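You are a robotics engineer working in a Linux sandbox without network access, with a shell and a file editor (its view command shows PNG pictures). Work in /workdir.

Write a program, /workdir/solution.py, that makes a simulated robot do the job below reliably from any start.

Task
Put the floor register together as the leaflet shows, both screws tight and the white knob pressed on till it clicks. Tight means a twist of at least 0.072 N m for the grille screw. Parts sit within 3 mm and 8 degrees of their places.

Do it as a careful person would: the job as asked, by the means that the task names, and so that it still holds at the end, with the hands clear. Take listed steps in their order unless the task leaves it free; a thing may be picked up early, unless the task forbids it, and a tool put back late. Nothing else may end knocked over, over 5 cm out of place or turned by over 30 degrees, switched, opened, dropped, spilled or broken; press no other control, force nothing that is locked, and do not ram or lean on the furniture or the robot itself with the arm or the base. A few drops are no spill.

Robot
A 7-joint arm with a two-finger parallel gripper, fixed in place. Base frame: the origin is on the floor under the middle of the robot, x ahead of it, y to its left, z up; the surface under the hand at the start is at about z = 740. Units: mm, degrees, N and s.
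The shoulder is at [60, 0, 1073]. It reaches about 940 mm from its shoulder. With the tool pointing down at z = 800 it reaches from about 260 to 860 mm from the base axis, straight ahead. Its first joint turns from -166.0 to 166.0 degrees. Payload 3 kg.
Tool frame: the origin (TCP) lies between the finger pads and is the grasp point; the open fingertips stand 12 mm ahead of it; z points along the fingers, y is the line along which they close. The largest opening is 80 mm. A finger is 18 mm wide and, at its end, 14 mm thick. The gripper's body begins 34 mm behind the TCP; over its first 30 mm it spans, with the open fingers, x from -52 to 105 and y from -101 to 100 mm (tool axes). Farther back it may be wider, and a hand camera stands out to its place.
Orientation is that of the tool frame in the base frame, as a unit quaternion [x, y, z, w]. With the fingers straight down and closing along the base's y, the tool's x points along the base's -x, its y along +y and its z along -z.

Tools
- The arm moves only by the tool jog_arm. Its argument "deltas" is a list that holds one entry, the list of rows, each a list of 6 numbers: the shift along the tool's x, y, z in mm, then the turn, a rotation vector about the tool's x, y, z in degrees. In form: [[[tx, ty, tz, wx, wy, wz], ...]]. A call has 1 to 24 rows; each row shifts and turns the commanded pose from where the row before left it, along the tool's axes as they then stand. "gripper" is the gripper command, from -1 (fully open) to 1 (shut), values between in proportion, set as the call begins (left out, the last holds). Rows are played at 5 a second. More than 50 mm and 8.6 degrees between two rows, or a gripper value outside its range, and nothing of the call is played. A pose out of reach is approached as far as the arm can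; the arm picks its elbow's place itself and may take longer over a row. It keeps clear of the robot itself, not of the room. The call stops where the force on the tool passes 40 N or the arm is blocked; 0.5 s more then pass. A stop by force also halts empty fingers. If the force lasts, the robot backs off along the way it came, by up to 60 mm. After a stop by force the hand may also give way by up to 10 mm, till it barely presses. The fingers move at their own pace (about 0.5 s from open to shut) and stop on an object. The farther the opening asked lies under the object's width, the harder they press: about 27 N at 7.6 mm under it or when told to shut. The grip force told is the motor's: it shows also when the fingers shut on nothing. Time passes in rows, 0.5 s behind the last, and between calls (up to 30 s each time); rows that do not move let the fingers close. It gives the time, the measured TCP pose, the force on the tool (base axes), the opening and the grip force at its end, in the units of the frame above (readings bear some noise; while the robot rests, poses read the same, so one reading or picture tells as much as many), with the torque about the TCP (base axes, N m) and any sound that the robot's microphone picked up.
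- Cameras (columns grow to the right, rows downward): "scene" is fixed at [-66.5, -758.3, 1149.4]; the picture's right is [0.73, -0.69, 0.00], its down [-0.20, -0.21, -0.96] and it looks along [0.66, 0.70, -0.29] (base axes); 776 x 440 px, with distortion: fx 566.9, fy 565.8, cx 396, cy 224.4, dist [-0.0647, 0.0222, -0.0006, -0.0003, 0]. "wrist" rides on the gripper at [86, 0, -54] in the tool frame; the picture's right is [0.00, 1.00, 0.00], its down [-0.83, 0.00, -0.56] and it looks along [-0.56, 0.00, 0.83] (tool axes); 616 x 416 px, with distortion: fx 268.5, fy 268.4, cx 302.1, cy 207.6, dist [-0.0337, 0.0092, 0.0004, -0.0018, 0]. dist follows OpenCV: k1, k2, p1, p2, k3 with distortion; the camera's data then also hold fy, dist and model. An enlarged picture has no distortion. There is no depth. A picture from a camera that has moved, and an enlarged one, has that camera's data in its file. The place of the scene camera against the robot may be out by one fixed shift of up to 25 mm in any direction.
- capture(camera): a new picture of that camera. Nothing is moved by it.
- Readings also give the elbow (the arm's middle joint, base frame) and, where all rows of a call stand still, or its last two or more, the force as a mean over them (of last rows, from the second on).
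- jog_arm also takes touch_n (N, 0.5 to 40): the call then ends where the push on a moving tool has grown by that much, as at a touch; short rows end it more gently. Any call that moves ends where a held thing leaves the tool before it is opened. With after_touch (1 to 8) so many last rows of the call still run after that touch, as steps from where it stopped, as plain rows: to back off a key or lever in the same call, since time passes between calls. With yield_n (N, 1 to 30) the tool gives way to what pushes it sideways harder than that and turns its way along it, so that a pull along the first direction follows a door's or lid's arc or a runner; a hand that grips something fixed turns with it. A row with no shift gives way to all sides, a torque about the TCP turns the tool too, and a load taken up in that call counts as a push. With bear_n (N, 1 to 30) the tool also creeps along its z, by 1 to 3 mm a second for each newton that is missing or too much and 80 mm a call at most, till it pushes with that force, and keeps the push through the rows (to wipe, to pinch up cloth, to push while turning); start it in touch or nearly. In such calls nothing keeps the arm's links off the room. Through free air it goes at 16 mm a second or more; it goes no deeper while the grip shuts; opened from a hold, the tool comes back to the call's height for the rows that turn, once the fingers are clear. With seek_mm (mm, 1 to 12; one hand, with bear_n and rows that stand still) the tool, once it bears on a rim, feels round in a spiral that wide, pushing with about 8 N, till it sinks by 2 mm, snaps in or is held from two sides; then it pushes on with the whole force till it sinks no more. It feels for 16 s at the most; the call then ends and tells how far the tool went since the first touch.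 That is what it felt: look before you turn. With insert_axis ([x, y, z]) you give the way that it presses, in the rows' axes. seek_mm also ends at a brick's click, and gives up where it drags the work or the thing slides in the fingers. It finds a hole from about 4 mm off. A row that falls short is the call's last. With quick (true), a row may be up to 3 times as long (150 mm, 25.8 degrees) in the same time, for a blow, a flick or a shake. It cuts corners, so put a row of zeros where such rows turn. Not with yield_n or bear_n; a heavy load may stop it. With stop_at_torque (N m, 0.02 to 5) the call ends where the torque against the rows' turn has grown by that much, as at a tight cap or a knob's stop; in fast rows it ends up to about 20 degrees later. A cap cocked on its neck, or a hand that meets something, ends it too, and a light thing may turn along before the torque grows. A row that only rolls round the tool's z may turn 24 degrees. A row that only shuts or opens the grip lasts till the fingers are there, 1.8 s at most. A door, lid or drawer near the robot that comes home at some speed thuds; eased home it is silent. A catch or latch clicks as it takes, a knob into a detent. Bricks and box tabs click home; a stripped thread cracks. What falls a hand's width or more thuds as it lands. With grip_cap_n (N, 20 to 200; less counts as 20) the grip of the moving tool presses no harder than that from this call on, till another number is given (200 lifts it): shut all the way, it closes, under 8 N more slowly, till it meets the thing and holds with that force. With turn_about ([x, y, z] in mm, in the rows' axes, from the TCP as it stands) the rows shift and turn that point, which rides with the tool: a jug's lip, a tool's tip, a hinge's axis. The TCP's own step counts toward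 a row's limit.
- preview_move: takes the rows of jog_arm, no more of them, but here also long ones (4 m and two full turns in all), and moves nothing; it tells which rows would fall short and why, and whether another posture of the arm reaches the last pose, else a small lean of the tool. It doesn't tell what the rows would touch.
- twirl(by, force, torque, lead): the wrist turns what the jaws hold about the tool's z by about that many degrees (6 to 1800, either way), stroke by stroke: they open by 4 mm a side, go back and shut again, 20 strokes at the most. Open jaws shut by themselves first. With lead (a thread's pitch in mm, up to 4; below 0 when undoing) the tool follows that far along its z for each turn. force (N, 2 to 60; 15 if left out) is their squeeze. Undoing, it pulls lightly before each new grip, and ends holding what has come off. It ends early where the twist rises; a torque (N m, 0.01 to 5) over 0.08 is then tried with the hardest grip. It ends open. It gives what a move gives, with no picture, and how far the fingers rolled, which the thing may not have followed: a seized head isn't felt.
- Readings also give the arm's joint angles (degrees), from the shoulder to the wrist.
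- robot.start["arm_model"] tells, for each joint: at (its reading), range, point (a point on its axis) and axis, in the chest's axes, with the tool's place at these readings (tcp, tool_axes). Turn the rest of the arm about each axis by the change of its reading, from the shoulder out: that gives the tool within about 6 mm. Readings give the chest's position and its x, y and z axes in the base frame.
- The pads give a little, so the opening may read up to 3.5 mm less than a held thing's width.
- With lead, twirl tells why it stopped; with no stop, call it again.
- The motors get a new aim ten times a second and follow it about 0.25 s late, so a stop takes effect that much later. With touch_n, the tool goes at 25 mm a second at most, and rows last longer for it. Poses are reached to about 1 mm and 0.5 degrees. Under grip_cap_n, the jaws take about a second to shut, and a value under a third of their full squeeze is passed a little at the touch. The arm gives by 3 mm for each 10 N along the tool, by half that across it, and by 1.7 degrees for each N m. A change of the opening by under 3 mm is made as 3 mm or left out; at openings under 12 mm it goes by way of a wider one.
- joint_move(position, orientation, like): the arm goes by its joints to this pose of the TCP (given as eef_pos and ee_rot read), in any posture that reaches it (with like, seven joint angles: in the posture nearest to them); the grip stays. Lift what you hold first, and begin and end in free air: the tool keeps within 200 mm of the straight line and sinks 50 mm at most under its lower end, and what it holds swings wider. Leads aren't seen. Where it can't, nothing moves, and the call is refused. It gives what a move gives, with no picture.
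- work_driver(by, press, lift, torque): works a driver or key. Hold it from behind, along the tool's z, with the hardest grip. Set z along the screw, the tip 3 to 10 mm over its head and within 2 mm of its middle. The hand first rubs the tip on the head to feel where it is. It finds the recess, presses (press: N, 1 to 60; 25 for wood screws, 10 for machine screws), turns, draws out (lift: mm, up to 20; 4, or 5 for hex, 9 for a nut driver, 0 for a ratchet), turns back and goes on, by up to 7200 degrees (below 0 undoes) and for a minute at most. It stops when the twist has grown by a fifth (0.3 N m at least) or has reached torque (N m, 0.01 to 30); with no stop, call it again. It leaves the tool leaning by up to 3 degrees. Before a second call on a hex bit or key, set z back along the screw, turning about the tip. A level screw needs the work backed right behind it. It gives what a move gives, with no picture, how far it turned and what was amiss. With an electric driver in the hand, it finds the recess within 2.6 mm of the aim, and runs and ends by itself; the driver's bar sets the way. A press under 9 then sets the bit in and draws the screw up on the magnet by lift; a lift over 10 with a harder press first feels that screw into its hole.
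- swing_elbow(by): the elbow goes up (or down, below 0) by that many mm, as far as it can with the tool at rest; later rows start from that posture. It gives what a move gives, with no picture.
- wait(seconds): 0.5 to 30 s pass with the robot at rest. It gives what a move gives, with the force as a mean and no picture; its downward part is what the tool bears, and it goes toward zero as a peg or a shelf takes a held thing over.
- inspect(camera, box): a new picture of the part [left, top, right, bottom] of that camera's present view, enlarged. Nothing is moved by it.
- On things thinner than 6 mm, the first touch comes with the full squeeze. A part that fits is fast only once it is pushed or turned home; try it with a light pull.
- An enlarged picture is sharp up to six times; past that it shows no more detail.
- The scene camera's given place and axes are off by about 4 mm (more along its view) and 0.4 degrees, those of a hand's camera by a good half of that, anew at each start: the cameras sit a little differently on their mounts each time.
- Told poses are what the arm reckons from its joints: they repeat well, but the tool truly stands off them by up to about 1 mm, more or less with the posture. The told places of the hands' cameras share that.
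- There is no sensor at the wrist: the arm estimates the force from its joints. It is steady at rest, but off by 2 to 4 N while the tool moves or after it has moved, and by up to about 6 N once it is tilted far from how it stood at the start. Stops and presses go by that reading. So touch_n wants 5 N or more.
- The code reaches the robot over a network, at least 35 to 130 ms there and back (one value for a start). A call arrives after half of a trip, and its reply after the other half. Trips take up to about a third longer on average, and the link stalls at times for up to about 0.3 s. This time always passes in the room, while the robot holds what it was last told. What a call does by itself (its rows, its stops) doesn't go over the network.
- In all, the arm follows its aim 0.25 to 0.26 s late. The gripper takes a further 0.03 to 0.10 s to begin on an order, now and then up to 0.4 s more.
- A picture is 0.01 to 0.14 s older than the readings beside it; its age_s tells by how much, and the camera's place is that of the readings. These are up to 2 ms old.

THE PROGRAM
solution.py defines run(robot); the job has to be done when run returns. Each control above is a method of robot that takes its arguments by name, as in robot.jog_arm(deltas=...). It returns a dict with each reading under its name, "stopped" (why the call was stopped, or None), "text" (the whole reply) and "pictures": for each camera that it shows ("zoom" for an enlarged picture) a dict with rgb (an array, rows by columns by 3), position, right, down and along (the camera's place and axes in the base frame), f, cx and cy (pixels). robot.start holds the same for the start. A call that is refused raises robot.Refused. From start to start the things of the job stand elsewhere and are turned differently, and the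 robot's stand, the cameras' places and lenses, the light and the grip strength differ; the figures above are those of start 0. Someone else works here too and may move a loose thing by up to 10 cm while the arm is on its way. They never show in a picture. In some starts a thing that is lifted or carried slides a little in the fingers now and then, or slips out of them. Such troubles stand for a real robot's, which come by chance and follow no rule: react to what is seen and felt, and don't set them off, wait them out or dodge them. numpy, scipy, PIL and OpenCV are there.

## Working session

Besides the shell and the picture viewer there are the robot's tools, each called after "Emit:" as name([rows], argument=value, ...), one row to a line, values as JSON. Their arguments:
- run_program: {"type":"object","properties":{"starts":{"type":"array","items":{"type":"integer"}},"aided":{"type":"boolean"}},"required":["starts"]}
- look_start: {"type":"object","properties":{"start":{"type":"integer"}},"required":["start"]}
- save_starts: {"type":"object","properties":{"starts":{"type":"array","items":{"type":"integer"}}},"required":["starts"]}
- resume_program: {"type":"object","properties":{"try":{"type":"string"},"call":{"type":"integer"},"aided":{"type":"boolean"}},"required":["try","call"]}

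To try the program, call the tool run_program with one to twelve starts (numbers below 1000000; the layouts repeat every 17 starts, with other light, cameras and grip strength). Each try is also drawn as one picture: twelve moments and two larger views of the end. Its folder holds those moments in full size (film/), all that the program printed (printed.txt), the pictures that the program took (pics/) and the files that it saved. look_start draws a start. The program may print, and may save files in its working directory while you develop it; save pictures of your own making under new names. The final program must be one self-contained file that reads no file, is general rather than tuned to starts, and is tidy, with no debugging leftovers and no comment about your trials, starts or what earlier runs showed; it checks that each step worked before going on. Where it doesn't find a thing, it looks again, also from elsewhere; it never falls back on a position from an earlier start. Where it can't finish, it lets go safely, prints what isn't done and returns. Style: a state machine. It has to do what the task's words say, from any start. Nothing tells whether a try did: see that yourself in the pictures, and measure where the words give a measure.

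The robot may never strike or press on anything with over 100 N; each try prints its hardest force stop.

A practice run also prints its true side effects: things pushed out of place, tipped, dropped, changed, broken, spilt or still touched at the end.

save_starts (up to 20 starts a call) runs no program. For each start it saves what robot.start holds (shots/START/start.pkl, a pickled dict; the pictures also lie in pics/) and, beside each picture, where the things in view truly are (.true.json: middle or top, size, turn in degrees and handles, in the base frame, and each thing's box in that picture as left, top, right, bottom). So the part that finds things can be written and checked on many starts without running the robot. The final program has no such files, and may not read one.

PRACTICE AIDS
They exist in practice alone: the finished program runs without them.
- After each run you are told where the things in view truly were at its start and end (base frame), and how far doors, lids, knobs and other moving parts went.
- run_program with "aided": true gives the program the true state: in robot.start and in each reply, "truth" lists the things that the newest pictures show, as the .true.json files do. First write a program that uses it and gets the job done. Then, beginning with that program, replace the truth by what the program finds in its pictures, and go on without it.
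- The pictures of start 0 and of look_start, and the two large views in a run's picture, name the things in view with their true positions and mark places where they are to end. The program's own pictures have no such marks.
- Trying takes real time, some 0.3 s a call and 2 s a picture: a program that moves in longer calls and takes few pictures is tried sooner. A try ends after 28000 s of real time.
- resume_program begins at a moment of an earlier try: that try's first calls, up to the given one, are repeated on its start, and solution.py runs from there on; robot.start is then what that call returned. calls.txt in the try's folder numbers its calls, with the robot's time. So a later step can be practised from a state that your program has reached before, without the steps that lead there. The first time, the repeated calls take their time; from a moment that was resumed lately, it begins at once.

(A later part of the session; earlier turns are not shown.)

```bash
cd /workdir && wc -l dev/p*.py && cp -r dev dev_bak8 && cat dev/p4_job.py
```

```text
   128 dev/p0_base.py
   379 dev/p1_vision.py
   119 dev/p2_parts.py
   294 dev/p3_arm.py
   689 dev/p4_job.py
   281 dev/p5_steps.py
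   294 dev/p6_screws.py
   216 dev/p7_driver.py
   218 dev/p9_run.py
  2618 total


# ---------------------------------------------------------------- finding and handling things

class Sought(NamedTuple):
    """How a kind of thing is sought: by which mark at which level, and how it lies from there."""
    shape: Shape
    mark: Shape
    level: float
    yaws: range
    apart: tuple
    least: float
    lies: tuple = ((0, 0, 0, 0, 0, 0),)


class Long(NamedTuple):
    """A long thing in any attitude shows its tone within radius of its spine's x axis."""
    shape: Shape
    tone: str
    spine: np.ndarray
    length: float
    radius: float
    spins: tuple


class Grip(NamedTuple):
    """Where a thing can be pinched: the point, the line along which, and its width there."""
    point: tuple
    across: tuple
    width: float
    cost: float = 0.0


SOUGHT = {
    "grille": Sought(GRILLE, GRILLE, 11, range(0, 180, 2), (250, 100), 0.35),
    "tie bar": Sought(BAR, BAR, 22, range(0, 180, 2), (250, 30), 0.25, ((0, 0, 5, 0, 0, 0),)),
    "driver": Sought(DRIVER_CAPS, DRIVER, 16, range(0, 360, 3), (40, 40), 0.12, (DRIVER_LIE,)),
    "louver": Sought(LOUVER, BLADE, 1, range(0, 180, 4), (30, 80), 0.2,
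                     ((-2.5, 0, 0, 0, 0, 0), (2.5, 0, 0, 0, 0, 180))),
    "knob": Sought(KNOB, KNOB, 17, range(1), (30, 30), 0.3),
    "screw": Sought(SCREW, SCREW, 6, range(0, 360, 30), (25, 25), 0.3),
    "block": Sought(BLOCK, BLOCK, 15, range(0, 180, 6), (70, 40), 0.23),
}
SPINS = tuple(range(0, 360, 30))
LONG = {
    "louver": [Long(LOUVER, "brass", make_pose([-17.1, 0, 2.5], turn_z(90)), 102, 7, SPINS),
               Long(LOUVER, "grey", make_pose([2.5, 0, 0.6], turn_z(90)), 88, 22, SPINS)],
    "tie bar": [Long(BAR_BACK, "red", make_pose([0, 0, 12]), 276, 16, SPINS)],
    "grille": [Long(GRILLE, "copper", make_pose([0, 0, 9]), 350, 80, (0, 10, -10, 20, -20, 32, -32))],
    "driver": [Long(DRIVER_CAPS, "brass", make_pose([25.5, 0, 0]), 101, 22, (0,))],
}
GRIPS = {
    "louver": [Grip((0, 0, 14), (0, 1, 0), 12), Grip((0, 0, 14), (1, 0, 0), 16, 1)]
    + [Grip((0, y, 1.5), (1, 0, 0), 39.5, 3) for y in (-26, 26)]
    + [Grip((x, y, 1), (0, 0, 1), 3, 3) for x in (-14, 14) for y in (-26, 26)],
    "tie bar": [Grip((0, 0, 36), (0, 1, 0), 4), Grip((0, 0, 37.5), (1, 0, 0), 15)],
    "grille": [Grip((0, 0, 8), (0, 1, 0), 22)],
    "driver": [Grip((x, 0, 0), (0, 1, 0), 32, abs(x - 22) / 8) for x in (4, 22)],
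    "knob": [Grip((0, 0, 8), (0, 1, 0), 19.5), Grip((0, 0, 9), (0, 0, 1), 18, 2)],
}
LAYING_TURNS = np.array([hand_down(0, tilt, roll) for tilt in range(-46, 43, 2) for roll in range(-14, 15, 2)])
ROUND_ABOUT = {"driver": (1, 0, 0), "knob": (0, 0, 1)}
# How far a load keeps from the open register until it has to go over it.
BERTH = {"louver": 78, "screw": 30, "knob": 30}
FLAT = (8, 8, 0, 0, 0, 8)
TIP_REACH = 12.5
CLEARANCE = 22.0
EASY_REACH = 800.0
MISHAP_REACH = (40, 40, 40, 22, 22, 22)


class Hands:
    """Looking, moving, picking up and putting down; the job's steps build on these.

    held is the thing in the fingers, with its pose in the tool's axes. stray is a thing that was
    let go or lost and has not been seen since, with the pose that it is thought to have. mishaps
    are the poses at which the empty hand lately failed; plans keep away from them.
    """

    def __init__(self, robot):
        self.robot = robot
        self.arm = Arm(robot)
        self.camera = Camera(robot, self.arm)
        self.bench = None
        self.calibrated = False
        self.surveys = itertools.count()
        self.chance = np.random.default_rng(0)
        self.held, self.stray = None, None
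        self.home, self.widths = None, None
        self.mishaps = []

    # -- moving

    def load(self):
        """Points over the held thing, in the tool's axes."""
        if self.held is None:
            return ()
        return apply(self.held.pose, np.concatenate([skin(b, 10) for b in BULK[self.held.kind]]))

    def clear_level(self, pose, opening, load):
        """(level, room): the lowest level, from this pose up, with room to spare, or with most."""
        rooms = {}
        for lift in (0, 8, 16, 28, 40, 55, 70, 90, 115, 150, 200, 270, 350):
            rooms[lift] = self.bench.room(raised(pose, lift), opening, load=load)
            if rooms[lift] >= CLEARANCE:
                break
        lift = max(rooms, key=lambda lift: rooms[lift] - lift / 100)
        return pose[2, 3] + lift, rooms[lift]

    def route(self, stops, opening, step):
        """(poses, least room) over whatever stands between the stops; a load goes no higher than need be."""
        poses, load = [stops[0].copy()], self.load()
        for start, goal in zip(stops, stops[1:]):
            corners = np.array([start[:2, 3], goal[:2, 3]])
            if self.held and self.held.kind in BERTH:
                corners = self.bench.way_round(start[:3, 3], goal[:3, 3], BERTH[self.held.kind])
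            run = np.r_[0, np.cumsum(np.linalg.norm(np.diff(corners, axis=0), axis=1) + 0.1)]
            leg = way(start, goal, math.inf, 7.5, fewest=run[-1] / (step - 2))
            for pose, at in zip(leg, np.linspace(0, run[-1], len(leg) + 1)[1:]):
                pose[:2, 3] = [np.interp(at, run, corners[:, axis]) for axis in (0, 1)]
            poses += leg
        if self.held:
            for pose in poses:
                pose[2, 3] = min(stops[0][2, 3], stops[-1][2, 3])
        levels, rooms = zip(*[self.clear_level(pose, opening, load) for pose in poses])
        for index, pose in enumerate(poses):
            pose[2, 3] = max(levels[max(0, index - 1):index + 2])
        return poses, min(rooms[1:])

    def open_air(self, pose):
        """This pose, moved to where nothing tall stands near."""
        x, _, z = apply(inverse(self.bench.pose), pose[:3, 3])
        return make_pose(self.bench.at(np.clip(x, -280, 280), -110, z), pose[:3, :3])

    def travel(self, goal, width=None):
        """To the goal; where something tall is in the way, the hand turns in the open."""
        arm = self.arm
        opening, step = max(arm.width, width or 0), 28 if self.held else 40
        if self.bench.room(goal, opening, load=self.load()) < -1:
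            raise Trouble("no room for the hand")
        poses, room = self.route([arm.aim, goal], opening, step)
        if room < 10:
            detour = self.route([arm.aim, self.open_air(arm.aim), self.open_air(goal), goal], opening, step)
            poses, room = detour if detour[1] > room + 2 else (poses, room)
        if room < 2:
            raise Trouble("no free way for the hand")
        options = {} if width is None else {"gripper": 1 - width / 40}
        arm.go(*poses, goal, step=step, **options)

    def untangle(self):
        """After falling short of a pose: back to an easy posture, and plan with more care."""
        arm = self.arm
        arm.caution = min(1.2 * arm.caution, 1.8)
        if self.bench and not self.held:
            place = self.open_air(raised(arm.aim, 220 - arm.height))[:3, 3]
            with contextlib.suppress(OutOfReach):
                self.travel(make_pose(place, hand_down(heading(place) + 45)))
        arm.do("swing_elbow", by=400)

    def cheapest(self, offers, but=(), least_room=1.5, spare=0.0, load=()):
        """Of (cost, pose, opening, ...) offers, the best for cost, free room and easy reach."""
        best, least = None, np.inf
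        for offer in sorted(offers, key=lambda offer: offer[0]):
            strain = self.arm.strain(offer[1])
            cost = offer[0] + 6 * strain ** 2
            if strain < 1 and cost < least:
                cost += sum(6 * math.exp(-np.sum((offset(mishap, offer[1]) / MISHAP_REACH) ** 2))
                            for mishap in self.mishaps)
                room = self.bench.room(offer[1], offer[2], but, load, spare)
                cost += 0.06 * max(0, 12 - room) ** 2
                if room >= least_room and cost < least:
                    best, least = (cost,) + offer[1:], cost
        return best

    def free_spots(self):
        spots = [self.bench.at(x, y) for x in range(-440, 441, 55) for y in range(-170, 101, 45)]
        return [spot for spot in spots
                if min(thing.distance(spot[None]) for thing in self.bench.things) > 50]

    # -- looking

    def face(self, target, distance, yaw=None, elevation=80, width=None):
        """Takes the camera to look at the target from about that side."""
        yaw = heading(target) if yaw is None else yaw
        offers = []
        for aside, lower, farther in itertools.product(
                (0, 20, -20, 45, -45, 90, -90, 135, -135, 180), (0, 10, 20, 32, -12), (1, 1.3, 1.7)):
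            hand = self.camera.vantage(target, distance * farther, yaw + aside, elevation - lower)
            if self.arm.strain(hand) < 0.7:
                hidden = self.bench.hides(target, apply(hand, self.camera.mount[:3, 3]))
                offers.append((abs(aside) / 20 + abs(lower) / 8 + (farther - 1) * 8 + 9 * hidden,
                               hand, max(self.arm.width, width or 0)))
        best = self.cheapest(offers, least_room=20)
        if best is None:
            raise OutOfReach("no place to look from")
        with contextlib.suppress(OutOfReach):
            self.travel(best[1], width)

    def snap(self, target, span):
        """An enlarged picture that reaches span to either side of the target."""
        lens = self.arm.pose @ self.camera.mount
        return self.camera.take(target + box(span, 0.6 * span, 0) @ lens[:3, :3].T)

    def view(self, target, distance, yaw=None, elevation=80, span=None, width=None):
        self.face(target, distance, yaw, elevation, width)
        return self.camera.take() if span is None else self.snap(target, span)

    def close_up(self, shape, pose, margin):
        """A picture of a shape from where the hand stands."""
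        around = box(*[(low - margin, high + margin) for low, high
                       in zip(shape.corners.min(0), shape.corners.max(0))])
        return self.camera.take(apply(pose, around))

    def lookouts(self, again):
        """Takes the camera over each part of the table in turn, the nearest first."""
        spots = [(-300, -120), (-420, 120), (0, 0), (400, 120), (300, -120)] if again else [
            (-370, -30), (0, 20), (370, -30)]
        while spots:
            spot = min(spots, key=lambda s: np.linalg.norm(self.bench.at(*s) - self.arm.pose[:3, 3]))
            spots.remove(spot)
            try:
                self.face(self.bench.at(*spot), 400 if again else 440,
                          yaw_of(self.bench.pose) + (110 if again else 90), 85, 4 if again else 80)
            except OutOfReach:
                continue
            yield spot

    def survey(self):
        """Pictures of the whole table, and in them the loose things that are not known yet."""
        bench = self.bench
        pictures = [self.camera.take() for _ in self.lookouts(again=next(self.surveys) % 2)]
        self.find_leaflet(pictures)
        for kind, count in self.wanted().items():
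            if len(bench.all(kind)) < count:
                self.find(kind, count, pictures)

    def wanted(self):
        raise NotImplementedError

    def find_leaflet(self, pictures):
        bench = self.bench
        known = bench.all("leaflet")
        spots = apply(bench.pose, list(itertools.product(range(-320, 321, 8), range(70, 300, 8), [0])))
        guesses = []
        for yaw in yaw_of(bench.pose) + np.arange(-30, 31, 3):
            contrast = outline_contrast(LEAFLET, pictures, spots, turn_z(yaw))
            guesses.append((contrast.max(), make_pose(spots[contrast.argmax()], turn_z(yaw))))
        guesses.sort(key=lambda guess: -guess[0])
        best = best_fit(fit_shape(LEAFLET, pictures, pose, FLAT, 8, slack=1.5) for _, pose in guesses[:3])
        if best.score > 0.35:
            bench.forget(*known)
            bench.add("leaflet", best.pose)
        elif not known:
            raise Trouble("the leaflet is not in sight")

    def find(self, kind, count, pictures):
        sought, bench = SOUGHT[kind], self.bench
        hiders = bench.hiders([t for t in bench.things if t.kind in ("stand", "screw")], 1)
        plan = Plan(pictures, nudged(bench.pose, [-10, 10, sought.level, 0, 0, 0]), (565, 285), 2,
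                    hiders)
        matches = plan.search(sought.mark, sought.yaws, 7, sought.apart, count + 3, sought.least)
        fits = [(fit_shape(sought.shape, pictures, nudged(pose, lie), FLAT, 8, hiders, 1.2), match)
                for pose, match in matches for lie in sought.lies]
        for fit, _ in sorted(fits, key=lambda pair: -pair[0].score * pair[1]):
            body = apply(fit.pose, sought.shape.middle + box(4, 4, 0) - sought.shape.middle[2] * UP)
            fresh = all(thing.distance(body) > 8 for thing in bench.all(kind))
            if fresh and fit.score > 0.42 and len(bench.all(kind)) < count:
                bench.add(kind, fit.pose)

    def need(self, kind):
        """The known things of a kind; looks for them, twice if need be, where there is none."""
        for _ in range(2):
            if not self.bench.all(kind):
                self.survey()
        if not self.bench.all(kind):
            self.stray = Thing(kind, self.bench.pose)
            raise Trouble(f"no {kind} in sight")
        return self.bench.all(kind)

    def make_stray(self, thing):
        self.bench.forget(thing)
        self.stray = thing

    def lose(self, thing, why):
        """The trouble that a known thing has to be sought anew."""
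        self.make_stray(thing)
        thing.setbacks += 1
        return Trouble(why)

    def refit(self, thing, shape, pictures, spread=FLAT, reach=8, least=0.55):
        """Corrects a thing's pose from nearer pictures."""
        hiders = self.bench.hiders([thing] + self.bench.all("stand") + self.bench.all("louver"))
        fit = fit_shape(shape, pictures, thing.pose, spread, reach, hiders)
        if fit.score < least:
            raise self.lose(thing, f"the {thing.kind} is not where it was")
        thing.pose = fit.pose

    def check_hold(self, shape, picture, spread, reach=6, least=0.5, about=0.0):
        """Measures how the held thing sits in the fingers; spread holds at x = about."""
        hand, pivot = self.arm.pose, make_pose([about, 0, 0])
        shape = Shape(*[(tone, corners - [about, 0, 0]) for tone, corners in shape.solids],
                      sharp=shape.sharp)
        guess = hand @ self.held.pose @ pivot
        fit = best_fit(fit_shape(shape, [picture], raised(guess, -sag), spread, near)
                       for sag, near in ((0, 1.5), (2.5, 1.5), (5, 1.5), (0, reach)))
        if fit.score < least:
            raise Trouble(f"the {self.held.kind} does not sit in the fingers as it should")
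        self.held.pose = inverse(hand) @ fit.pose @ inverse(pivot)
< truncated lines 320-443 >
...[0].length + 50
        wide = self.three_views(spot + 20 * UP, span)
        middles = [ends.mean(0) for long in marks for ends in self.spines(long, wide, spot, span)]
        for middle in sorted(middles, key=lambda middle: np.linalg.norm(middle - spot) // 60):
            if all(np.linalg.norm(middle - other) > 25 for other in visited):
                visited.append(middle)
                fit = self.fit_near(kind, self.three_views(middle, close), middle, close)
                if fit.score > 0.45:
                    return fit.pose
        return None

    def fit_near(self, kind, pictures, place, half):
        """The best fit round a place of a long thing that is not one of those known."""
        marks = [np.zeros(3), LONG[kind][0].spine[:3, 3]]
        known = [apply(thing.pose, marks) for thing in self.bench.things if kind in thing.kind]
        fits = [self.fit_long(long, pictures, ends) for long in LONG[kind]
                for ends in self.spines(long, pictures, place, half)[:1]]
        return best_fit(fit for fit in fits if all(
            np.linalg.norm(other - apply(fit.pose, marks), axis=1).min() > 8 for other in known))

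    def fit_long(self, long, pictures, ends):
        """The best fit of a long thing whose spine runs through the ends."""
        def fit_at(spine):
            fit = fit_shape(long.shape, pictures, spine @ inverse(long.spine), (5, 5, 5, 10, 10, 10),
                            5 + long.length / 50, slack=0.8)
            corners = apply(fit.pose, long.shape.corners)
            sunk = np.any((corners[:, 2] < TABLE - 4) & self.bench.bears(corners))
            stemless = 1 - filling(BAR.solids[-1], fit.pose, pictures) if long.shape is BAR_BACK else 0
            return fit._replace(score=fit.score + 0.05 * (fit.pose[2, 2] - 1) - 0.5 * sunk - 0.4 * stemless)

        spines = []
        for first, last in (ends, ends[::-1]):
            along, unseen = unit(last - first), long.length - np.linalg.norm(last - first)
            rot = turn_z(heading(along)) @ turn([0, angle_between(along, UP) - 90, 0])
            for slide, spin in itertools.product((-0.5, 0, 0.5) if unseen > 8 else (0,), long.spins):
                spines.append(make_pose(ends.mean(0) + slide * unseen * along, rot @ turn([spin, 0, 0])))
        best = best_fit(map(fit_at, spines))
        for _ in range(2):
            best = best_fit([best] + [
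                fit_at(nudged(best.pose @ long.spine, [slide * long.length, 0, 0, 0, 0, 0]))
                for slide in (0, 0.03, -0.03, 0.06, -0.06)])
        if long.shape is LOUVER and self.fork_evidence(best.pose, pictures) < 0:
            turned_over = fit_at(nudged(best.pose, [0, 0, 1.2, 180, 0, 0]) @ long.spine)
            return turned_over._replace(score=best.score)
        return best

    @staticmethod
    def fork_evidence(pose, pictures):
        """Above zero if a louver so posed looks rough on its fork's side and smooth on its back."""
        axes = np.meshgrid(np.arange(-9, 10, 0.7), np.arange(-10, 10, 0.7), [0.6])
        patch, evidence = apply(pose, np.stack(axes, -1)[:, :, 0]), 0.0
        for picture in pictures:
            shades = cv2.GaussianBlur(sample(picture.tone("shade"), picture.project(patch)), (0, 0), 1)
            rough = np.abs(cv2.Laplacian(shades, -1, ksize=3))[2:-2, 2:-2].mean()
            facing = unit(picture.eye - pose[:3, 3]) @ pose[:3, 2]
            evidence += facing ** 3 * np.clip(np.log(rough / 0.09 + 1e-3), -2, 1)
        return evidence

    # -- picking up and putting down

    def take_hold(self, thing, grasp, widths):
        """From above the grasp: down, shut, and check that the opening lies within widths."""
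        arm = self.arm
        above = arm.aim[2, 3] - grasp[2, 3]
        arm.go(raised(grasp, above), step=15)
        if arm.feel(-(above - 3) * UP, 10, step=5):
            raise self.lose(thing, f"something is in the way of the {thing.kind}")
        with contextlib.suppress(Trouble):
            arm.settle(grasp, (1.0, 0.8, 0.8), 2, touch_n=12)
        self.shut_on(thing, widths)

    def pinch(self, thing, grip, widths, aside=0.0, sink=2.5):
        """From above the grip: down till the fingertips touch, aside as far as is free, and shut."""
        arm = self.arm
        arm.go(raised(grip, arm.aim[2, 3] - grip[2, 3]), step=15)
        touched = arm.feel((grip[2, 3] + 14 - arm.aim[2, 3]) * UP, 10, step=5)
        if not touched:
            arm.settle(raised(grip, 14), (0.6, 0.6, 0.8), 3, touch_n=12)
            arm.feel(-(14 + sink) * UP, 6)
        if arm.pose[2, 3] > grip[2, 3] + 2.5:
            raise self.lose(thing, f"something is in the way of the {thing.kind}")
        if aside:
            arm.rise(1.5)
            arm.feel(aside * unit(grip[:3, 0] * [1, 1, 0]), 5, step=1)
            arm.feel(-2.5 * UP, 5, step=1)
        self.shut_on(thing, widths)

    def shut_on(self, thing, widths):
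        arm = self.arm
        opening = arm.width
        if not widths[0] < arm.grip(0) < widths[1]:
            arm.grip(opening)
            raise self.lose(thing, f"the fingers missed the {thing.kind}")
        self.bench.forget(thing)
        self.held, self.stray = Thing(thing.kind, inverse(arm.pose) @ thing.pose), None
        self.home, self.widths = thing.pose, widths

    def centre_hold(self, point=(0, 0, 0), across=(0, 1, 0)):
        """The jaws have centred this point of the held thing, and squared its sides there."""
        hold = self.held.pose
        line = hold[:3, :3] @ across
        rot = turn_onto(line, [0, np.sign(line[1]), 0]) @ hold[:3, :3]
        self.held.pose = make_pose(apply(hold, point) * [1, 0, 1] - rot @ point, rot)

    def hand_for(self, pose):
        """The hand's pose that brings the held thing to this pose."""
        return pose @ inverse(self.held.pose)

    def tip(self):
        """Where the working end of the held screw, driver or knob is."""
        return apply(self.arm.pose @ self.held.pose, [TIPS[self.held.kind], 0, 0])

    def tip_is_at(self, point, direction):
        """A touch has shown that, along this direction, the tip is level with the point."""
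        shift = direction * ((point - self.tip()) @ direction)
        self.held.pose = shifted(self.held.pose, shift @ self.arm.pose[:3, :3])

    def upright(self, tip, yaw):
        """The hand that holds the screw or driver plumb, with its tip at that point."""
        hold = self.held.pose
        rot = turn_onto(hand_down(yaw) @ hold[:3, 0], -UP) @ hand_down(yaw)
        return make_pose(tip - rot @ apply(hold, [TIPS[self.held.kind], 0, 0]), rot)

    def slant(self):
        """By how much the held screw or driver points off the fingers' line, toward the camera."""
        return math.degrees(math.atan2(self.held.pose[0, 0], self.held.pose[2, 0]))

    def propped(self, tip, yaw, lean, tilt):
        """The hand, so tilted, with the held thing's tip at a point and its shaft leaning so."""
        pivot = tip - TIPS[self.held.kind] * hand_down(yaw, lean)[:, 2]
        return make_pose(pivot - hand_down(yaw, tilt) @ self.held.place, hand_down(yaw, tilt))

    def swivelled(self, slant):
        """The held thing has been swung in the fingers to this slant."""
        self.held.pose = make_pose(self.held.place,
                                   turn([0, slant - self.slant(), 0]) @ self.held.pose[:3, :3])

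    def put_down(self, pose):
        """Lowers the held thing to about this pose until it rests there, and lets go."""
        self.travel(raised(self.hand_for(pose), 25))
        if not self.arm.feel(-17 * UP, 8, step=3):
            self.arm.feel(-16 * UP, 6)
        self.let_go(self.arm.width + 12, 50)

    def let_go(self, width, height):
        self.arm.grip(width)
        self.held, self.stray = None, Thing(self.held.kind, self.arm.pose @ self.held.pose)
        self.arm.rise(min(height, 15), step=5)
        self.arm.rise(height - min(height, 15), step=25)

    # -- righting a thing that lies awkwardly

    @staticmethod
    def righting(kind, up, turns):
        """(cost, turn): of these turns of the hand, the one that brings the tool's up nearest to up."""
        leans = np.degrees(np.arccos(np.clip(turns[:, 2] @ up, -1, 1)))
        costs = leans / (2 if kind == "tie bar" else 6) + 3 * np.abs(turns[:, 2, 1])
        return costs.min(), turns[costs.argmin()]

    def grip_offers(self, thing, pose, grip, skews):
        """(cost, hand, opening, pose, grip) for each way to put the fingers round this grip."""
        point = apply(pose, grip.point)
        turns = LAYING_TURNS[LAYING_TURNS[:, 2, 0] > -(grip.point[2] + 18) / 100]
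        for across in np.outer((1, -1), pose[:3, :3] @ grip.across):
            slope = 90 - angle_between(across, UP)
            rolls = {float(np.clip(slope + askew, -most, most)) for most in (4, 12, 22) for askew in skews
                     if abs(slope) < most + 28}
            for roll, skew, tilt in itertools.product(rolls, skews, (-48, -40, -28, -14, 0, 14)):
                rot = turn_z(heading(across) - 90 + skew) @ turn([roll, 0, 0]) @ hand_down(0, tilt)
                up = turn_onto(across @ rot, [0, 1, 0]) @ (pose[:3, 2] @ rot)
                cost = (grip.cost + self.righting(thing.kind, up, turns)[0] + abs(tilt) / 15
                        + abs(roll) / 10 + (abs(slope - roll) + abs(skew)) / 4)
                for depth, gap in itertools.product((2, 7, 10.5), (16, 9)):
                    hand = make_pose(point - rot @ [tilt * depth / 90, 0, depth], rot)
                    opening = grip.width + gap
                    sunk = TABLE - apply(hand, np.concatenate(fingertips(opening)))[:, 2].min()
                    if sunk < 1.5:
                        yield (cost + depth / 5 + 12 / gap + self.chance.uniform(0, 1.5),
                               raised(hand, max(sunk, 0)), opening, pose, grip)

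    def plan_rescue(self, thing, skews=(0,)):
        """Any grip on the thing, askew by one of these angles, after which it can be set down right."""
        axis = np.array(ROUND_ABOUT.get(thing.kind, (0, 0, 0)))
        poses = [thing.pose @ make_pose([0, 0, 0], turn(axis * spin))
                 for spin in (range(0, 360, 15) if axis.any() else [0])]
        offers = [offer for pose in poses for grip in GRIPS[thing.kind]
                  for offer in self.grip_offers(thing, pose, grip, skews)]
        if not axis.any():
            offers = [offer for offer in offers if self.arm.strain(offer[1]) < 1 and thing.distance(
                apply(offer[1], hand_skin(2 * math.ceil(offer[2] / 2))), hollow=True) > 1]
        return self.cheapest(offers, [thing], 0.5, spare=3)

    def can_stroke(self, thing, stroke, opening):
        """Whether the fingers can go down at the stroke's start and along it, meeting only the thing."""
        hands = [hand for pair in zip(stroke, stroke[1:]) for hand in [pair[0]] + way(*pair, 25)]
        return (max(map(self.arm.strain, stroke)) < 0.9
                and thing.distance(apply(stroke[0], hand_skin(opening)), hollow=True) > 2
                and all(self.bench.room(hand, opening, spare=3) > 2 for hand in hands))

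    def plan_topple(self, louver):
        """(stroke, opening): fingers to either side of the fork tip an overturned louver back."""
        across, along, fork = louver.pose[:3, :3].T
        if fork[2] > 0.2 or abs(along[2]) > 0.3:
            return None
        ahead = unit(np.cross(along, UP))
        ahead *= -np.sign(ahead @ (fork if fork[2] > -0.95 else across))
        edge = min(apply(louver.pose, [[20, 0, 0], [-20, 0, 2]]), key=lambda point: point @ ahead)
        floor = apply(louver.pose, LOUVER.corners)[:, 2].min()
        for lowest, tilt, side in itertools.product((4, 9, 14), (0, -20), (0, 180)):
            rot = hand_down(heading(ahead) + side, tilt)
            stroke = [make_pose(np.r_[(edge + run * ahead)[:2], floor + height] - TIP_REACH * rot[:, 2], rot)
                      for run, height in ((-18, lowest), (-9, lowest), (16, 21), (50, 21))]
            if self.can_stroke(louver, stroke, 26):
                return stroke, 26
        return None

    def plan_push(self, thing):
        """(stroke, opening): shut fingers move a part of the thing into the open."""
        bench, offers = self.bench, []
        points = np.concatenate([apply(pose, skin(corners, 18)) for pose, corners in thing.boxes()])
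        for point, angle in itertools.product(self.chance.permutation(points)[:100], range(0, 360, 30)):
            ahead = turn_z(angle)[:, 0]
            ends = np.array([point, point + 45 * ahead])
            far = np.maximum(np.linalg.norm(ends[:, :2], axis=1) - EASY_REACH, 0)
            before, after = np.min([other.gaps(ends) + 30 * (other.kind in GRIPS)
                                    for other in bench.things], 0) - 2 * far
            if after > before + 10 and bench.bears(point + 150 * ahead):
                tips = np.r_[point[:2], max(point[2] - 5, bench.level_under(point) + 1.5)]
                for side, tilt in itertools.product(range(0, 360, 90), (0, -20, -38)):
                    rot = hand_down(angle + side, tilt)
                    offers.append((before - after + abs(tilt) / 8 + self.chance.uniform(0, 10), [
                        make_pose(tips + run * ahead - TIP_REACH * rot[:, 2], rot) for run in (-22, 45)]))
        for _, stroke in sorted(offers, key=lambda offer: offer[0]):
            if self.can_stroke(thing, stroke, 0):
                return stroke, 0
        raise Trouble(f"the {thing.kind} lies where the fingers cannot reach it")

    def plan_bed(self, wishes, holds):
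        """A pose for the held thing on the table: one of the wishes, or where a hold is easy."""
        hold, load = self.held.pose, self.load()
        low, body = np.r_[load, np.concatenate(fingertips(self.arm.width))], hand_skin(20)
        spare = (body[body[:, 2] < -15] @ LAYING_TURNS[:, 2].T).min(0) - (low @ LAYING_TURNS[:, 2].T).min(0)
        _, lean = self.righting(self.held.kind, hold[:3, 2], LAYING_TURNS[spare > 4.5])
        lowest = (low @ lean[2]).min()
        beds = [(-20, wish) for wish in wishes] + [
            (0, flat_pose(*spot[:2], yaw_of(self.bench.pose) + yaw))
            for spot in self.free_spots() for yaw in range(0, 360, 45)]
        offers = []
        for cost, bed in beds:
            rot = turn_z(yaw_of(bed) - heading(lean @ hold[:3, 1]) + 90) @ lean
            hand = make_pose([*(bed[:3, 3] - rot @ hold[:3, 3])[:2], TABLE - lowest], rot)
            cost += (np.linalg.norm(hand[:3, 3] - self.arm.pose[:3, 3]) / 80 + self.chance.uniform(0, 1)
                     + 6 * min(self.arm.strain(bed @ easy) for easy in holds))
            offers.append((cost, hand, self.arm.width + 12))
        plan = self.cheapest(offers, least_room=4, spare=8, load=load)
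        if plan is None:
            raise Trouble(f"no free place for the {self.held.kind}")
        return plan[1] @ hold
```

```bash
cd /workdir && cat dev/p9_run.py
```

```text
    # -- things that fell, were moved or lie awkwardly

    def note_fitted(self, kind, seat):
        self.stray = None
        if kind == "louver":
            self.fitted[round(offset(self.frame, seat)[0])] = self.bench.add("fitted louver", seat)
        else:
            self.bench.add(kind, seat)
            self.done.add(kind)

    def seat_of(self, thing):
        """The seat that a louver, the tie bar or the grille lies in, or None."""
        seats = {"louver": [self.in_frame(x, LEDGE) for x in self.empty_slots()],
                 "tie bar": [self.bar_seat(0), self.bar_seat(180)],
                 "grille": [self.grille_seat(0), self.grille_seat(180)]}.get(thing.kind, [])
        limits = {"louver": (3.5, 3.5, 4, 4, 14, 3), "tie bar": (4.5, 4.5, 5, 12, 2, 2),
                  "grille": (2.8, 2.8, 2.5, 1.5, 0.8, 1)}
        return next((seat for seat in seats
                     if np.all(np.abs(offset(seat, thing.pose)) < limits[thing.kind])), None)

    def lies_handy(self, thing):
        """Whether the thing's own step can take it as it lies; a pose near level is made level."""
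        kind, pose = thing.kind, thing.pose
        level = TABLE + STAND_FLOOR * (kind == "tie bar" and pose[2, 3] > TABLE + 3)
        usual = nudged(flat_pose(*pose[:2, 3], yaw_of(pose), level),
                       DRIVER_LIE if kind == "driver" else np.zeros(6))
        miss = np.abs(offset(usual, pose)[2:5])
        if np.any(miss > LEANS.get(kind, (3.5, 8, 5))):
            return False
        if kind == "tie bar":
            thing.pose = make_pose(usual[:3, 3], pose[:3, :3])
        elif kind != "louver" or np.all(miss < (1.2, 2, 2)):
            thing.pose = usual
        if kind == "driver" and not self.loose_heads:
            return self.at_home(usual)
        plan = {"louver": self.plan_louver, "tie bar": self.plan_bar, "grille": self.plan_grille,
                "driver": self.plan_driver, "knob": self.plan_knob}[kind]
        return self.bench.all("frame")[0].distance(thing.place[None]) > 0 and plan(thing) is not None

    def find_stray(self):
        thing, kind = self.stray, self.stray.kind
        if kind == "screw" and self.grille is not None:
            for x in self.empty_holes:
                if np.linalg.norm((self.hole(x) - thing.place)[:2]) < 12:
                    top = self.measure_head(self.hole(x))
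                    if top is not None:
                        return self.note_screw(x, top)
        pose = self.search(kind, thing.place)
        if pose is None:
            self.stray = None
            raise Trouble(f"the {kind} is nowhere in sight")
        thing.pose = pose
        seat = self.seat_of(thing)
        if seat is not None and (kind != "tie bar" or self.bar_seated()):
            return self.note_fitted(kind, seat)
        if kind == "knob" and np.linalg.norm(offset(self.in_frame(0, KNOB_LEVEL + 3), pose)[:3] / [3.5, 3.5, 5]) < 1:
            return self.press_knob
        if kind != "screw" and (not self.lies_handy(thing) or thing.setbacks > 2):
            return self.take_stray
        self.bench.things.append(thing)
        self.stray = None
        return None

    @contextlib.contextmanager
    def minding_stray(self):
        """For so long the stray thing, having been seen, counts as standing in the way."""
        self.bench.things.append(self.stray)
        try:
            yield
        finally:
            self.bench.forget(self.stray)

    def stroke_stray(self, stroke, opening):
        arm = self.arm
        with self.minding_stray():
            self.travel(raised(stroke[0], 45), opening)
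        if not arm.feel(-39 * UP, 8, step=3):
            arm.feel(-6 * UP, 8)
            for start, end in zip(stroke, stroke[1:]):
                if arm.feel(end[:3, 3] - start[:3, 3], 15, step=3):
                    break
        arm.rise(50, step=6)

    def push_stray(self):
        self.stroke_stray(*self.plan_push(self.stray))

    def take_stray(self):
        thing = self.stray
        plan = self.plan_topple(thing) if thing.kind == "louver" and thing.setbacks < 3 else None
        if plan:
            thing.setbacks += 1
            return self.stroke_stray(*plan)
        plan = self.plan_rescue(thing) or self.plan_rescue(thing, (0, 18, -18))
        if plan is None:
            return self.push_stray
        _, hand, opening, thing.pose, grip = plan
        with self.minding_stray():
            direct = thing.kind == "tie bar" and self.can_seat_bar(inverse(thing.pose) @ hand)
            self.travel(raised(hand, 50), opening)
        grounded = apply(hand, np.concatenate(fingertips(opening)))[:, 2].min() < TABLE + 1
        self.pinch(thing, hand, (max(grip.width - 4.5, 0.4), grip.width + 3.5), sink=2.5 * grounded)
        self.centre_hold(grip.point, grip.across)
        self.arm.rise(25, step=4)
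        return self.seat_bar if direct else self.lay_stray

    def can_seat_bar(self, hold):
        """Whether the tie bar can go straight to its seat with the hand so on it."""
        return (abs(hold[1, 1]) > 0.8
                and self.cheapest([(0, self.bar_seat(way) @ hold, 24) for way in (0, 180)], [self.stray], 6)
                and self.unseated_louver() is None)

    def lay_stray(self):
        wishes, holds = [], [make_pose([0, 0, 18], hand_down(side)) for side in (0, 180)]
        if self.held.kind == "driver":
            holds = [make_pose([4, 0, 16], hand_down(180, -40))]
            wishes = [] if self.at_home(self.home) else [self.driver_home]
        self.put_down(self.plan_bed(wishes, holds))

    # -- the state machine

    def next_task(self):
        """The step with which the empty hand goes on; None when nothing is left."""
        if self.bench is None:
            return self.find_frame
        for due, step in (
                (not self.bench.all("leaflet"), self.look_round),
                (self.stray, self.find_stray),
                (self.suspect, self.clear_slot),
                (self.empty_slots(), self.take_louver),
                ("tie bar" not in self.done, self.check_louvers),
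                ("grille" not in self.done, self.check_bar),
                (len(self.empty_holes) == len(HOLES), self.check_grille),
                (any(self.proud(x) > 3.6 for x in self.loose_heads), self.run_in_screw),
                (self.empty_holes, self.take_screw),
                (self.loose_heads, self.take_driver),
                ("knob" not in self.done, self.take_knob),
                ("job" not in self.done, self.finish)):
            if due:
                return step
        return None

    def progress(self):
        return (len(self.fitted), len(self.done), len(self.empty_holes), len(self.loose_heads),
                self.stray.kind if self.stray else None)

    def undone(self):
        left = [f"{len(self.empty_slots())} louvers"] * bool(self.empty_slots())
        left += [f"the {kind}" for kind in ("tie bar", "grille", "knob") if kind not in self.done]
        left += [f"{len(self.empty_holes)} screws to put in"] * bool(self.empty_holes)
        left += [f"{len(self.loose_heads)} screws to tighten"] * bool(self.loose_heads)
        return left + ([f"the {self.stray.kind} to find or put in its place"] if self.stray else [])

    def put_back(self):
        if self.held.kind == "driver" and abs(self.slant()) < 60:
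            self.lay_driver()
        elif self.held.kind == "screw":
            self.put_down(self.screw_bed())
        else:
            self.put_down(self.home)

    def recover(self, trouble, put_back):
        """Frees the hand after a setback, and notes whether it still holds its thing."""
        arm = self.arm
        for _ in range(3):
            try:
                arm.rest()
                arm.aim = arm.pose
                if self.held and not self.widths[0] < arm.width < self.widths[1]:
                    self.held, self.stray = None, Thing(self.held.kind, arm.pose @ self.held.pose)
                if not self.held and arm.width > 2 and arm.reply["finger_force"] > 5:
                    arm.grip(arm.width + 12)
                if arm.height < 250:
                    arm.rise(25 if self.held else 50, step=6)
                if isinstance(trouble, OutOfReach):
                    self.untangle()
                if self.held and put_back:
                    self.put_back()
                return
            except (Trouble, self.robot.Refused) as further:
                print(f"recover: {further}")
                trouble = further

    def give_up(self):
        """Puts back what the hand holds; failing that, lowers it until it rests, and lets go."""
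        self.recover(None, put_back=True)
        if self.held:
            with contextlib.suppress(Trouble, self.robot.Refused):
                self.arm.feel((TIP_REACH - self.arm.height) * UP, 12, step=3)
                self.let_go(self.arm.width + 12, 60)

    def work(self, step):
        """Runs the steps. After trouble a step with a thing in hand is tried once more."""
        visits = collections.Counter()
        while step:
            stage, carrying = (step.__name__, self.progress()), bool(self.held)
            if all(self.progress()[:4] != seen[1][:4] for seen in visits):
                self.arm.caution, self.mishaps = 1.0, []
            visits[stage] += 1
            if visits[stage] > MOST_VISITS:
                return self.give_up()
            try:
                step = step() or self.next_task()
            except (Trouble, self.robot.Refused) as trouble:
                print(f"{step.__name__}: {trouble}")
                if not carrying:
                    self.mishaps.append(self.arm.pose)
                self.recover(trouble, put_back=not carrying or visits[stage] % 2 == 0)
                if not self.held:
                    step = self.next_task()
                elif not carrying:
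                    step = self.lay_stray


def run(robot):
    job = Job(robot)
    job.work(job.find_frame)
    if job.undone():
        print("Not done:", ", ".join(job.undone()))
```

```bash
cd /workdir && sed -n 318,446p dev/p4_job.py
```

```text
    def search(self, kind, place):
        """The pose of a thing that was last known near the place, or None."""
        spots = [self.bench.at(x, y) for x in (-420, -210, 0, 210, 420) for y in (-150, 50)]
        spots += [apply(grille.pose, [0, 0, 11]) for grille in self.bench.all("grille") if kind not in LONG]
        spots.sort(key=lambda spot: np.linalg.norm(spot - place))
        for spot in [np.r_[place[:2], TABLE]] + spots:
            with contextlib.suppress(OutOfReach):
                pose = self.search_long(kind, spot) if kind in LONG else self.search_small(kind, spot)
                if pose is not None:
                    return pose
        return None

    def search_small(self, kind, spot):
        sought, bench = SOUGHT[kind], self.bench
        picture = self.view(spot, 300, None, 86, 170, 80)
        on_grille = spot[2] > TABLE + 5
        if kind == "screw":
            hiders = [apply(*part) for part in self.lookalikes(1)]
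        else:
            hiders = [grille.solids(2)[0] for grille in bench.all("grille") if not on_grille]
        plan = Plan([picture], make_pose(spot + sought.level * UP), (200, 200), 1, hiders)
        for pose, _ in plan.search(sought.mark, sought.yaws, 5, sought.apart, 6 if on_grille else 3,
                                   0.8 * sought.least):
            pixel = picture.project(apply(pose, sought.mark.middle * [1, 1, 0]))
            level = bench.level_under(picture.on_level(pixel, TABLE + 70))
            place = picture.on_level(pixel, level + sought.level)
            if bench.bears(place):
                pose = self.locate_screw(place) if kind == "screw" else self.locate_knob(place - 7.5 * UP)
                if pose is not None:
                    return pose
        return None

    def locate_screw(self, place):
        """Looks at a brass speck from two sides; gives its pose if it is a screw."""
        pictures, rays = [], []
        for side, elevation in ((-35, 82), (45, 55)):
            try:
                picture = self.view(place, 165, heading(place) + side, elevation, span=34, width=40)
            except OutOfReach:
                return None
            pixel = picture.speck("brass", place, 25, (40, 260))
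            if pixel is None:
                return None
            pictures.append(picture)
            rays.append((picture.eye, picture.ray(pixel)))
            place = picture.on_level(pixel, place[2])
        middle = meeting(rays, place)
        for picture, (eye, ray) in zip(pictures, rays):
            picture.pose = shifted(picture.pose, middle - eye - ((middle - eye) @ ray) * ray)
        guesses = [nudged(make_pose(middle, turn_z(yaw) @ turn([0, pitch, 0])), [-6.5, 0, 0, 0, 0, 0])
                   for pitch in range(-81, 90, 18) for yaw in range(0, 360, 15)]
        guesses.sort(key=lambda pose: -sum(
            sample(p.tone("brass"), p.project(apply(pose, SCREW.corners * 0.9))).mean() for p in pictures))
        best = best_fit(fit_shape(SCREW, pictures, guess, (3, 3, 3, 0, 25, 25), 3, slack=0.5)
                        for guess in guesses[:4])
        return best.pose if best.score > 0.6 else None

    def locate_knob(self, middle):
        """Looks at a white speck from three sides; gives its pose if it is the knob."""
        pictures = self.three_views(middle, 42)
        best = fit_by_sight_lines(KNOB, pictures, make_pose(middle - 9 * UP))
        if best.score > 0.55:
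            face = apply(best.pose, drum(2, [(18, 1.5), (18, 6.2)]))
            bore, ring = sample(pictures[1].tone("white"), pictures[1].project(face)).reshape(2, -1).mean(1)
            pose = nudged(best.pose, [0, 0, 18, 180, 0, 0]) if bore < ring - 0.4 else best.pose
        else:
            fits = []
            for pitch, pace in ((0, 360), (30, 60), (60, 30), (90, 10), (120, 30), (150, 60)):
                for yaw in range(0, 360, pace):
                    rot = turn_z(yaw) @ turn([0, pitch, 0])
                    fit = fit_by_sight_lines(KNOB_BODY, pictures, make_pose(middle - 9 * rot[:, 2], rot))
                    fits.append(fit._replace(score=fit.score + 0.05 * (pitch % 90 == 0)))
            best = best_fit(fits)
            pose = best.pose
        core = apply(pose, skin(box(5, 5, (4, 14)), 2.5))
        foreign = [np.mean(np.max([sample(picture.tone(tone), picture.project(core))
                                   for tone in ("copper", "brass", "dark")], 0) > 0.78) for picture in pictures]
        return pose if best.score > 0.45 and np.median(foreign) < 0.22 else None

    def three_views(self, place, span):
        return [self.view(place, 120 + 0.8 * span, heading(place) + side, elevation, span, 80)
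                for side, elevation in ((50, 62), (0, 88), (-50, 62))]

    def spines(self, long, pictures, place, half):
        """The ends of the stretches of line round a place where a long thing may lie."""
        pitch = 2.5 if long.radius < 10 else 4.0
        axes = [np.arange(at - half, at + half, pitch) for at in place[:2]]
        heights = np.arange(1, 230 if long.shape is DRIVER_CAPS else 100, pitch)
        points = np.stack(np.meshgrid(*axes, TABLE + heights), -1).reshape(-1, 3)
        known = [thing.solids(1)[0] for thing in self.bench.things if "louver" in thing.kind]
        if long.tone == "grey":
            known = self.bench.hiders(self.bench.all("grille"), 2)
        votes = votes_for(pictures, long.tone, points, min(2.5 * long.radius + 8, 80), known)
        # A thin rod may be hidden or dull in one of the pictures.
        for least in (3, 2) if long.radius < 10 else (3,):
            lines = list(self.lines_in(long, points[votes >= least]))
            if lines:
                break
        return lines

    def lines_in(self, long, points):
        points = points[self.bench.bears(points)]
        for pose, corners in self.lookalikes(5):
            points = points[box_gaps(corners, apply(inverse(pose), points)) > 0]
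        points = points[::len(points) // 3000 + 1]
        for _ in range(3):
            if len(points) > 20:
                ends, near = line_through(points, long.radius, long.length, self.chance)
                points = points[~near]
                if np.linalg.norm(ends[1] - ends[0]) > 0.25 * long.length:
                    yield ends

    def search_long(self, kind, spot):
        marks, visited = LONG[kind], []
        span, close = max(190, 0.75 * marks[0].length), 0.6 * marks[0].length + 50
        wide = self.three_views(spot + 20 * UP, span)
        middles = [ends.mean(0) for long in marks for ends in self.spines(long, wide, spot, span)]
        for middle in sorted(middles, key=lambda middle: np.linalg.norm(middle - spot) // 60):
            if all(np.linalg.norm(middle - other) > 25 for other in visited):
                visited.append(middle)
                fit = self.fit_near(kind, self.three_views(middle, close), middle, close)
                if fit.score > 0.45:
                    return fit.pose
        return None

    def fit_near(self, kind, pictures, place, half):
        """The best fit round a place of a long thing that is not one of those known."""
        marks = [np.zeros(3), LONG[kind][0].spine[:3, 3]]
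        known = [apply(thing.pose, marks) for thing in self.bench.things if kind in thing.kind]
```

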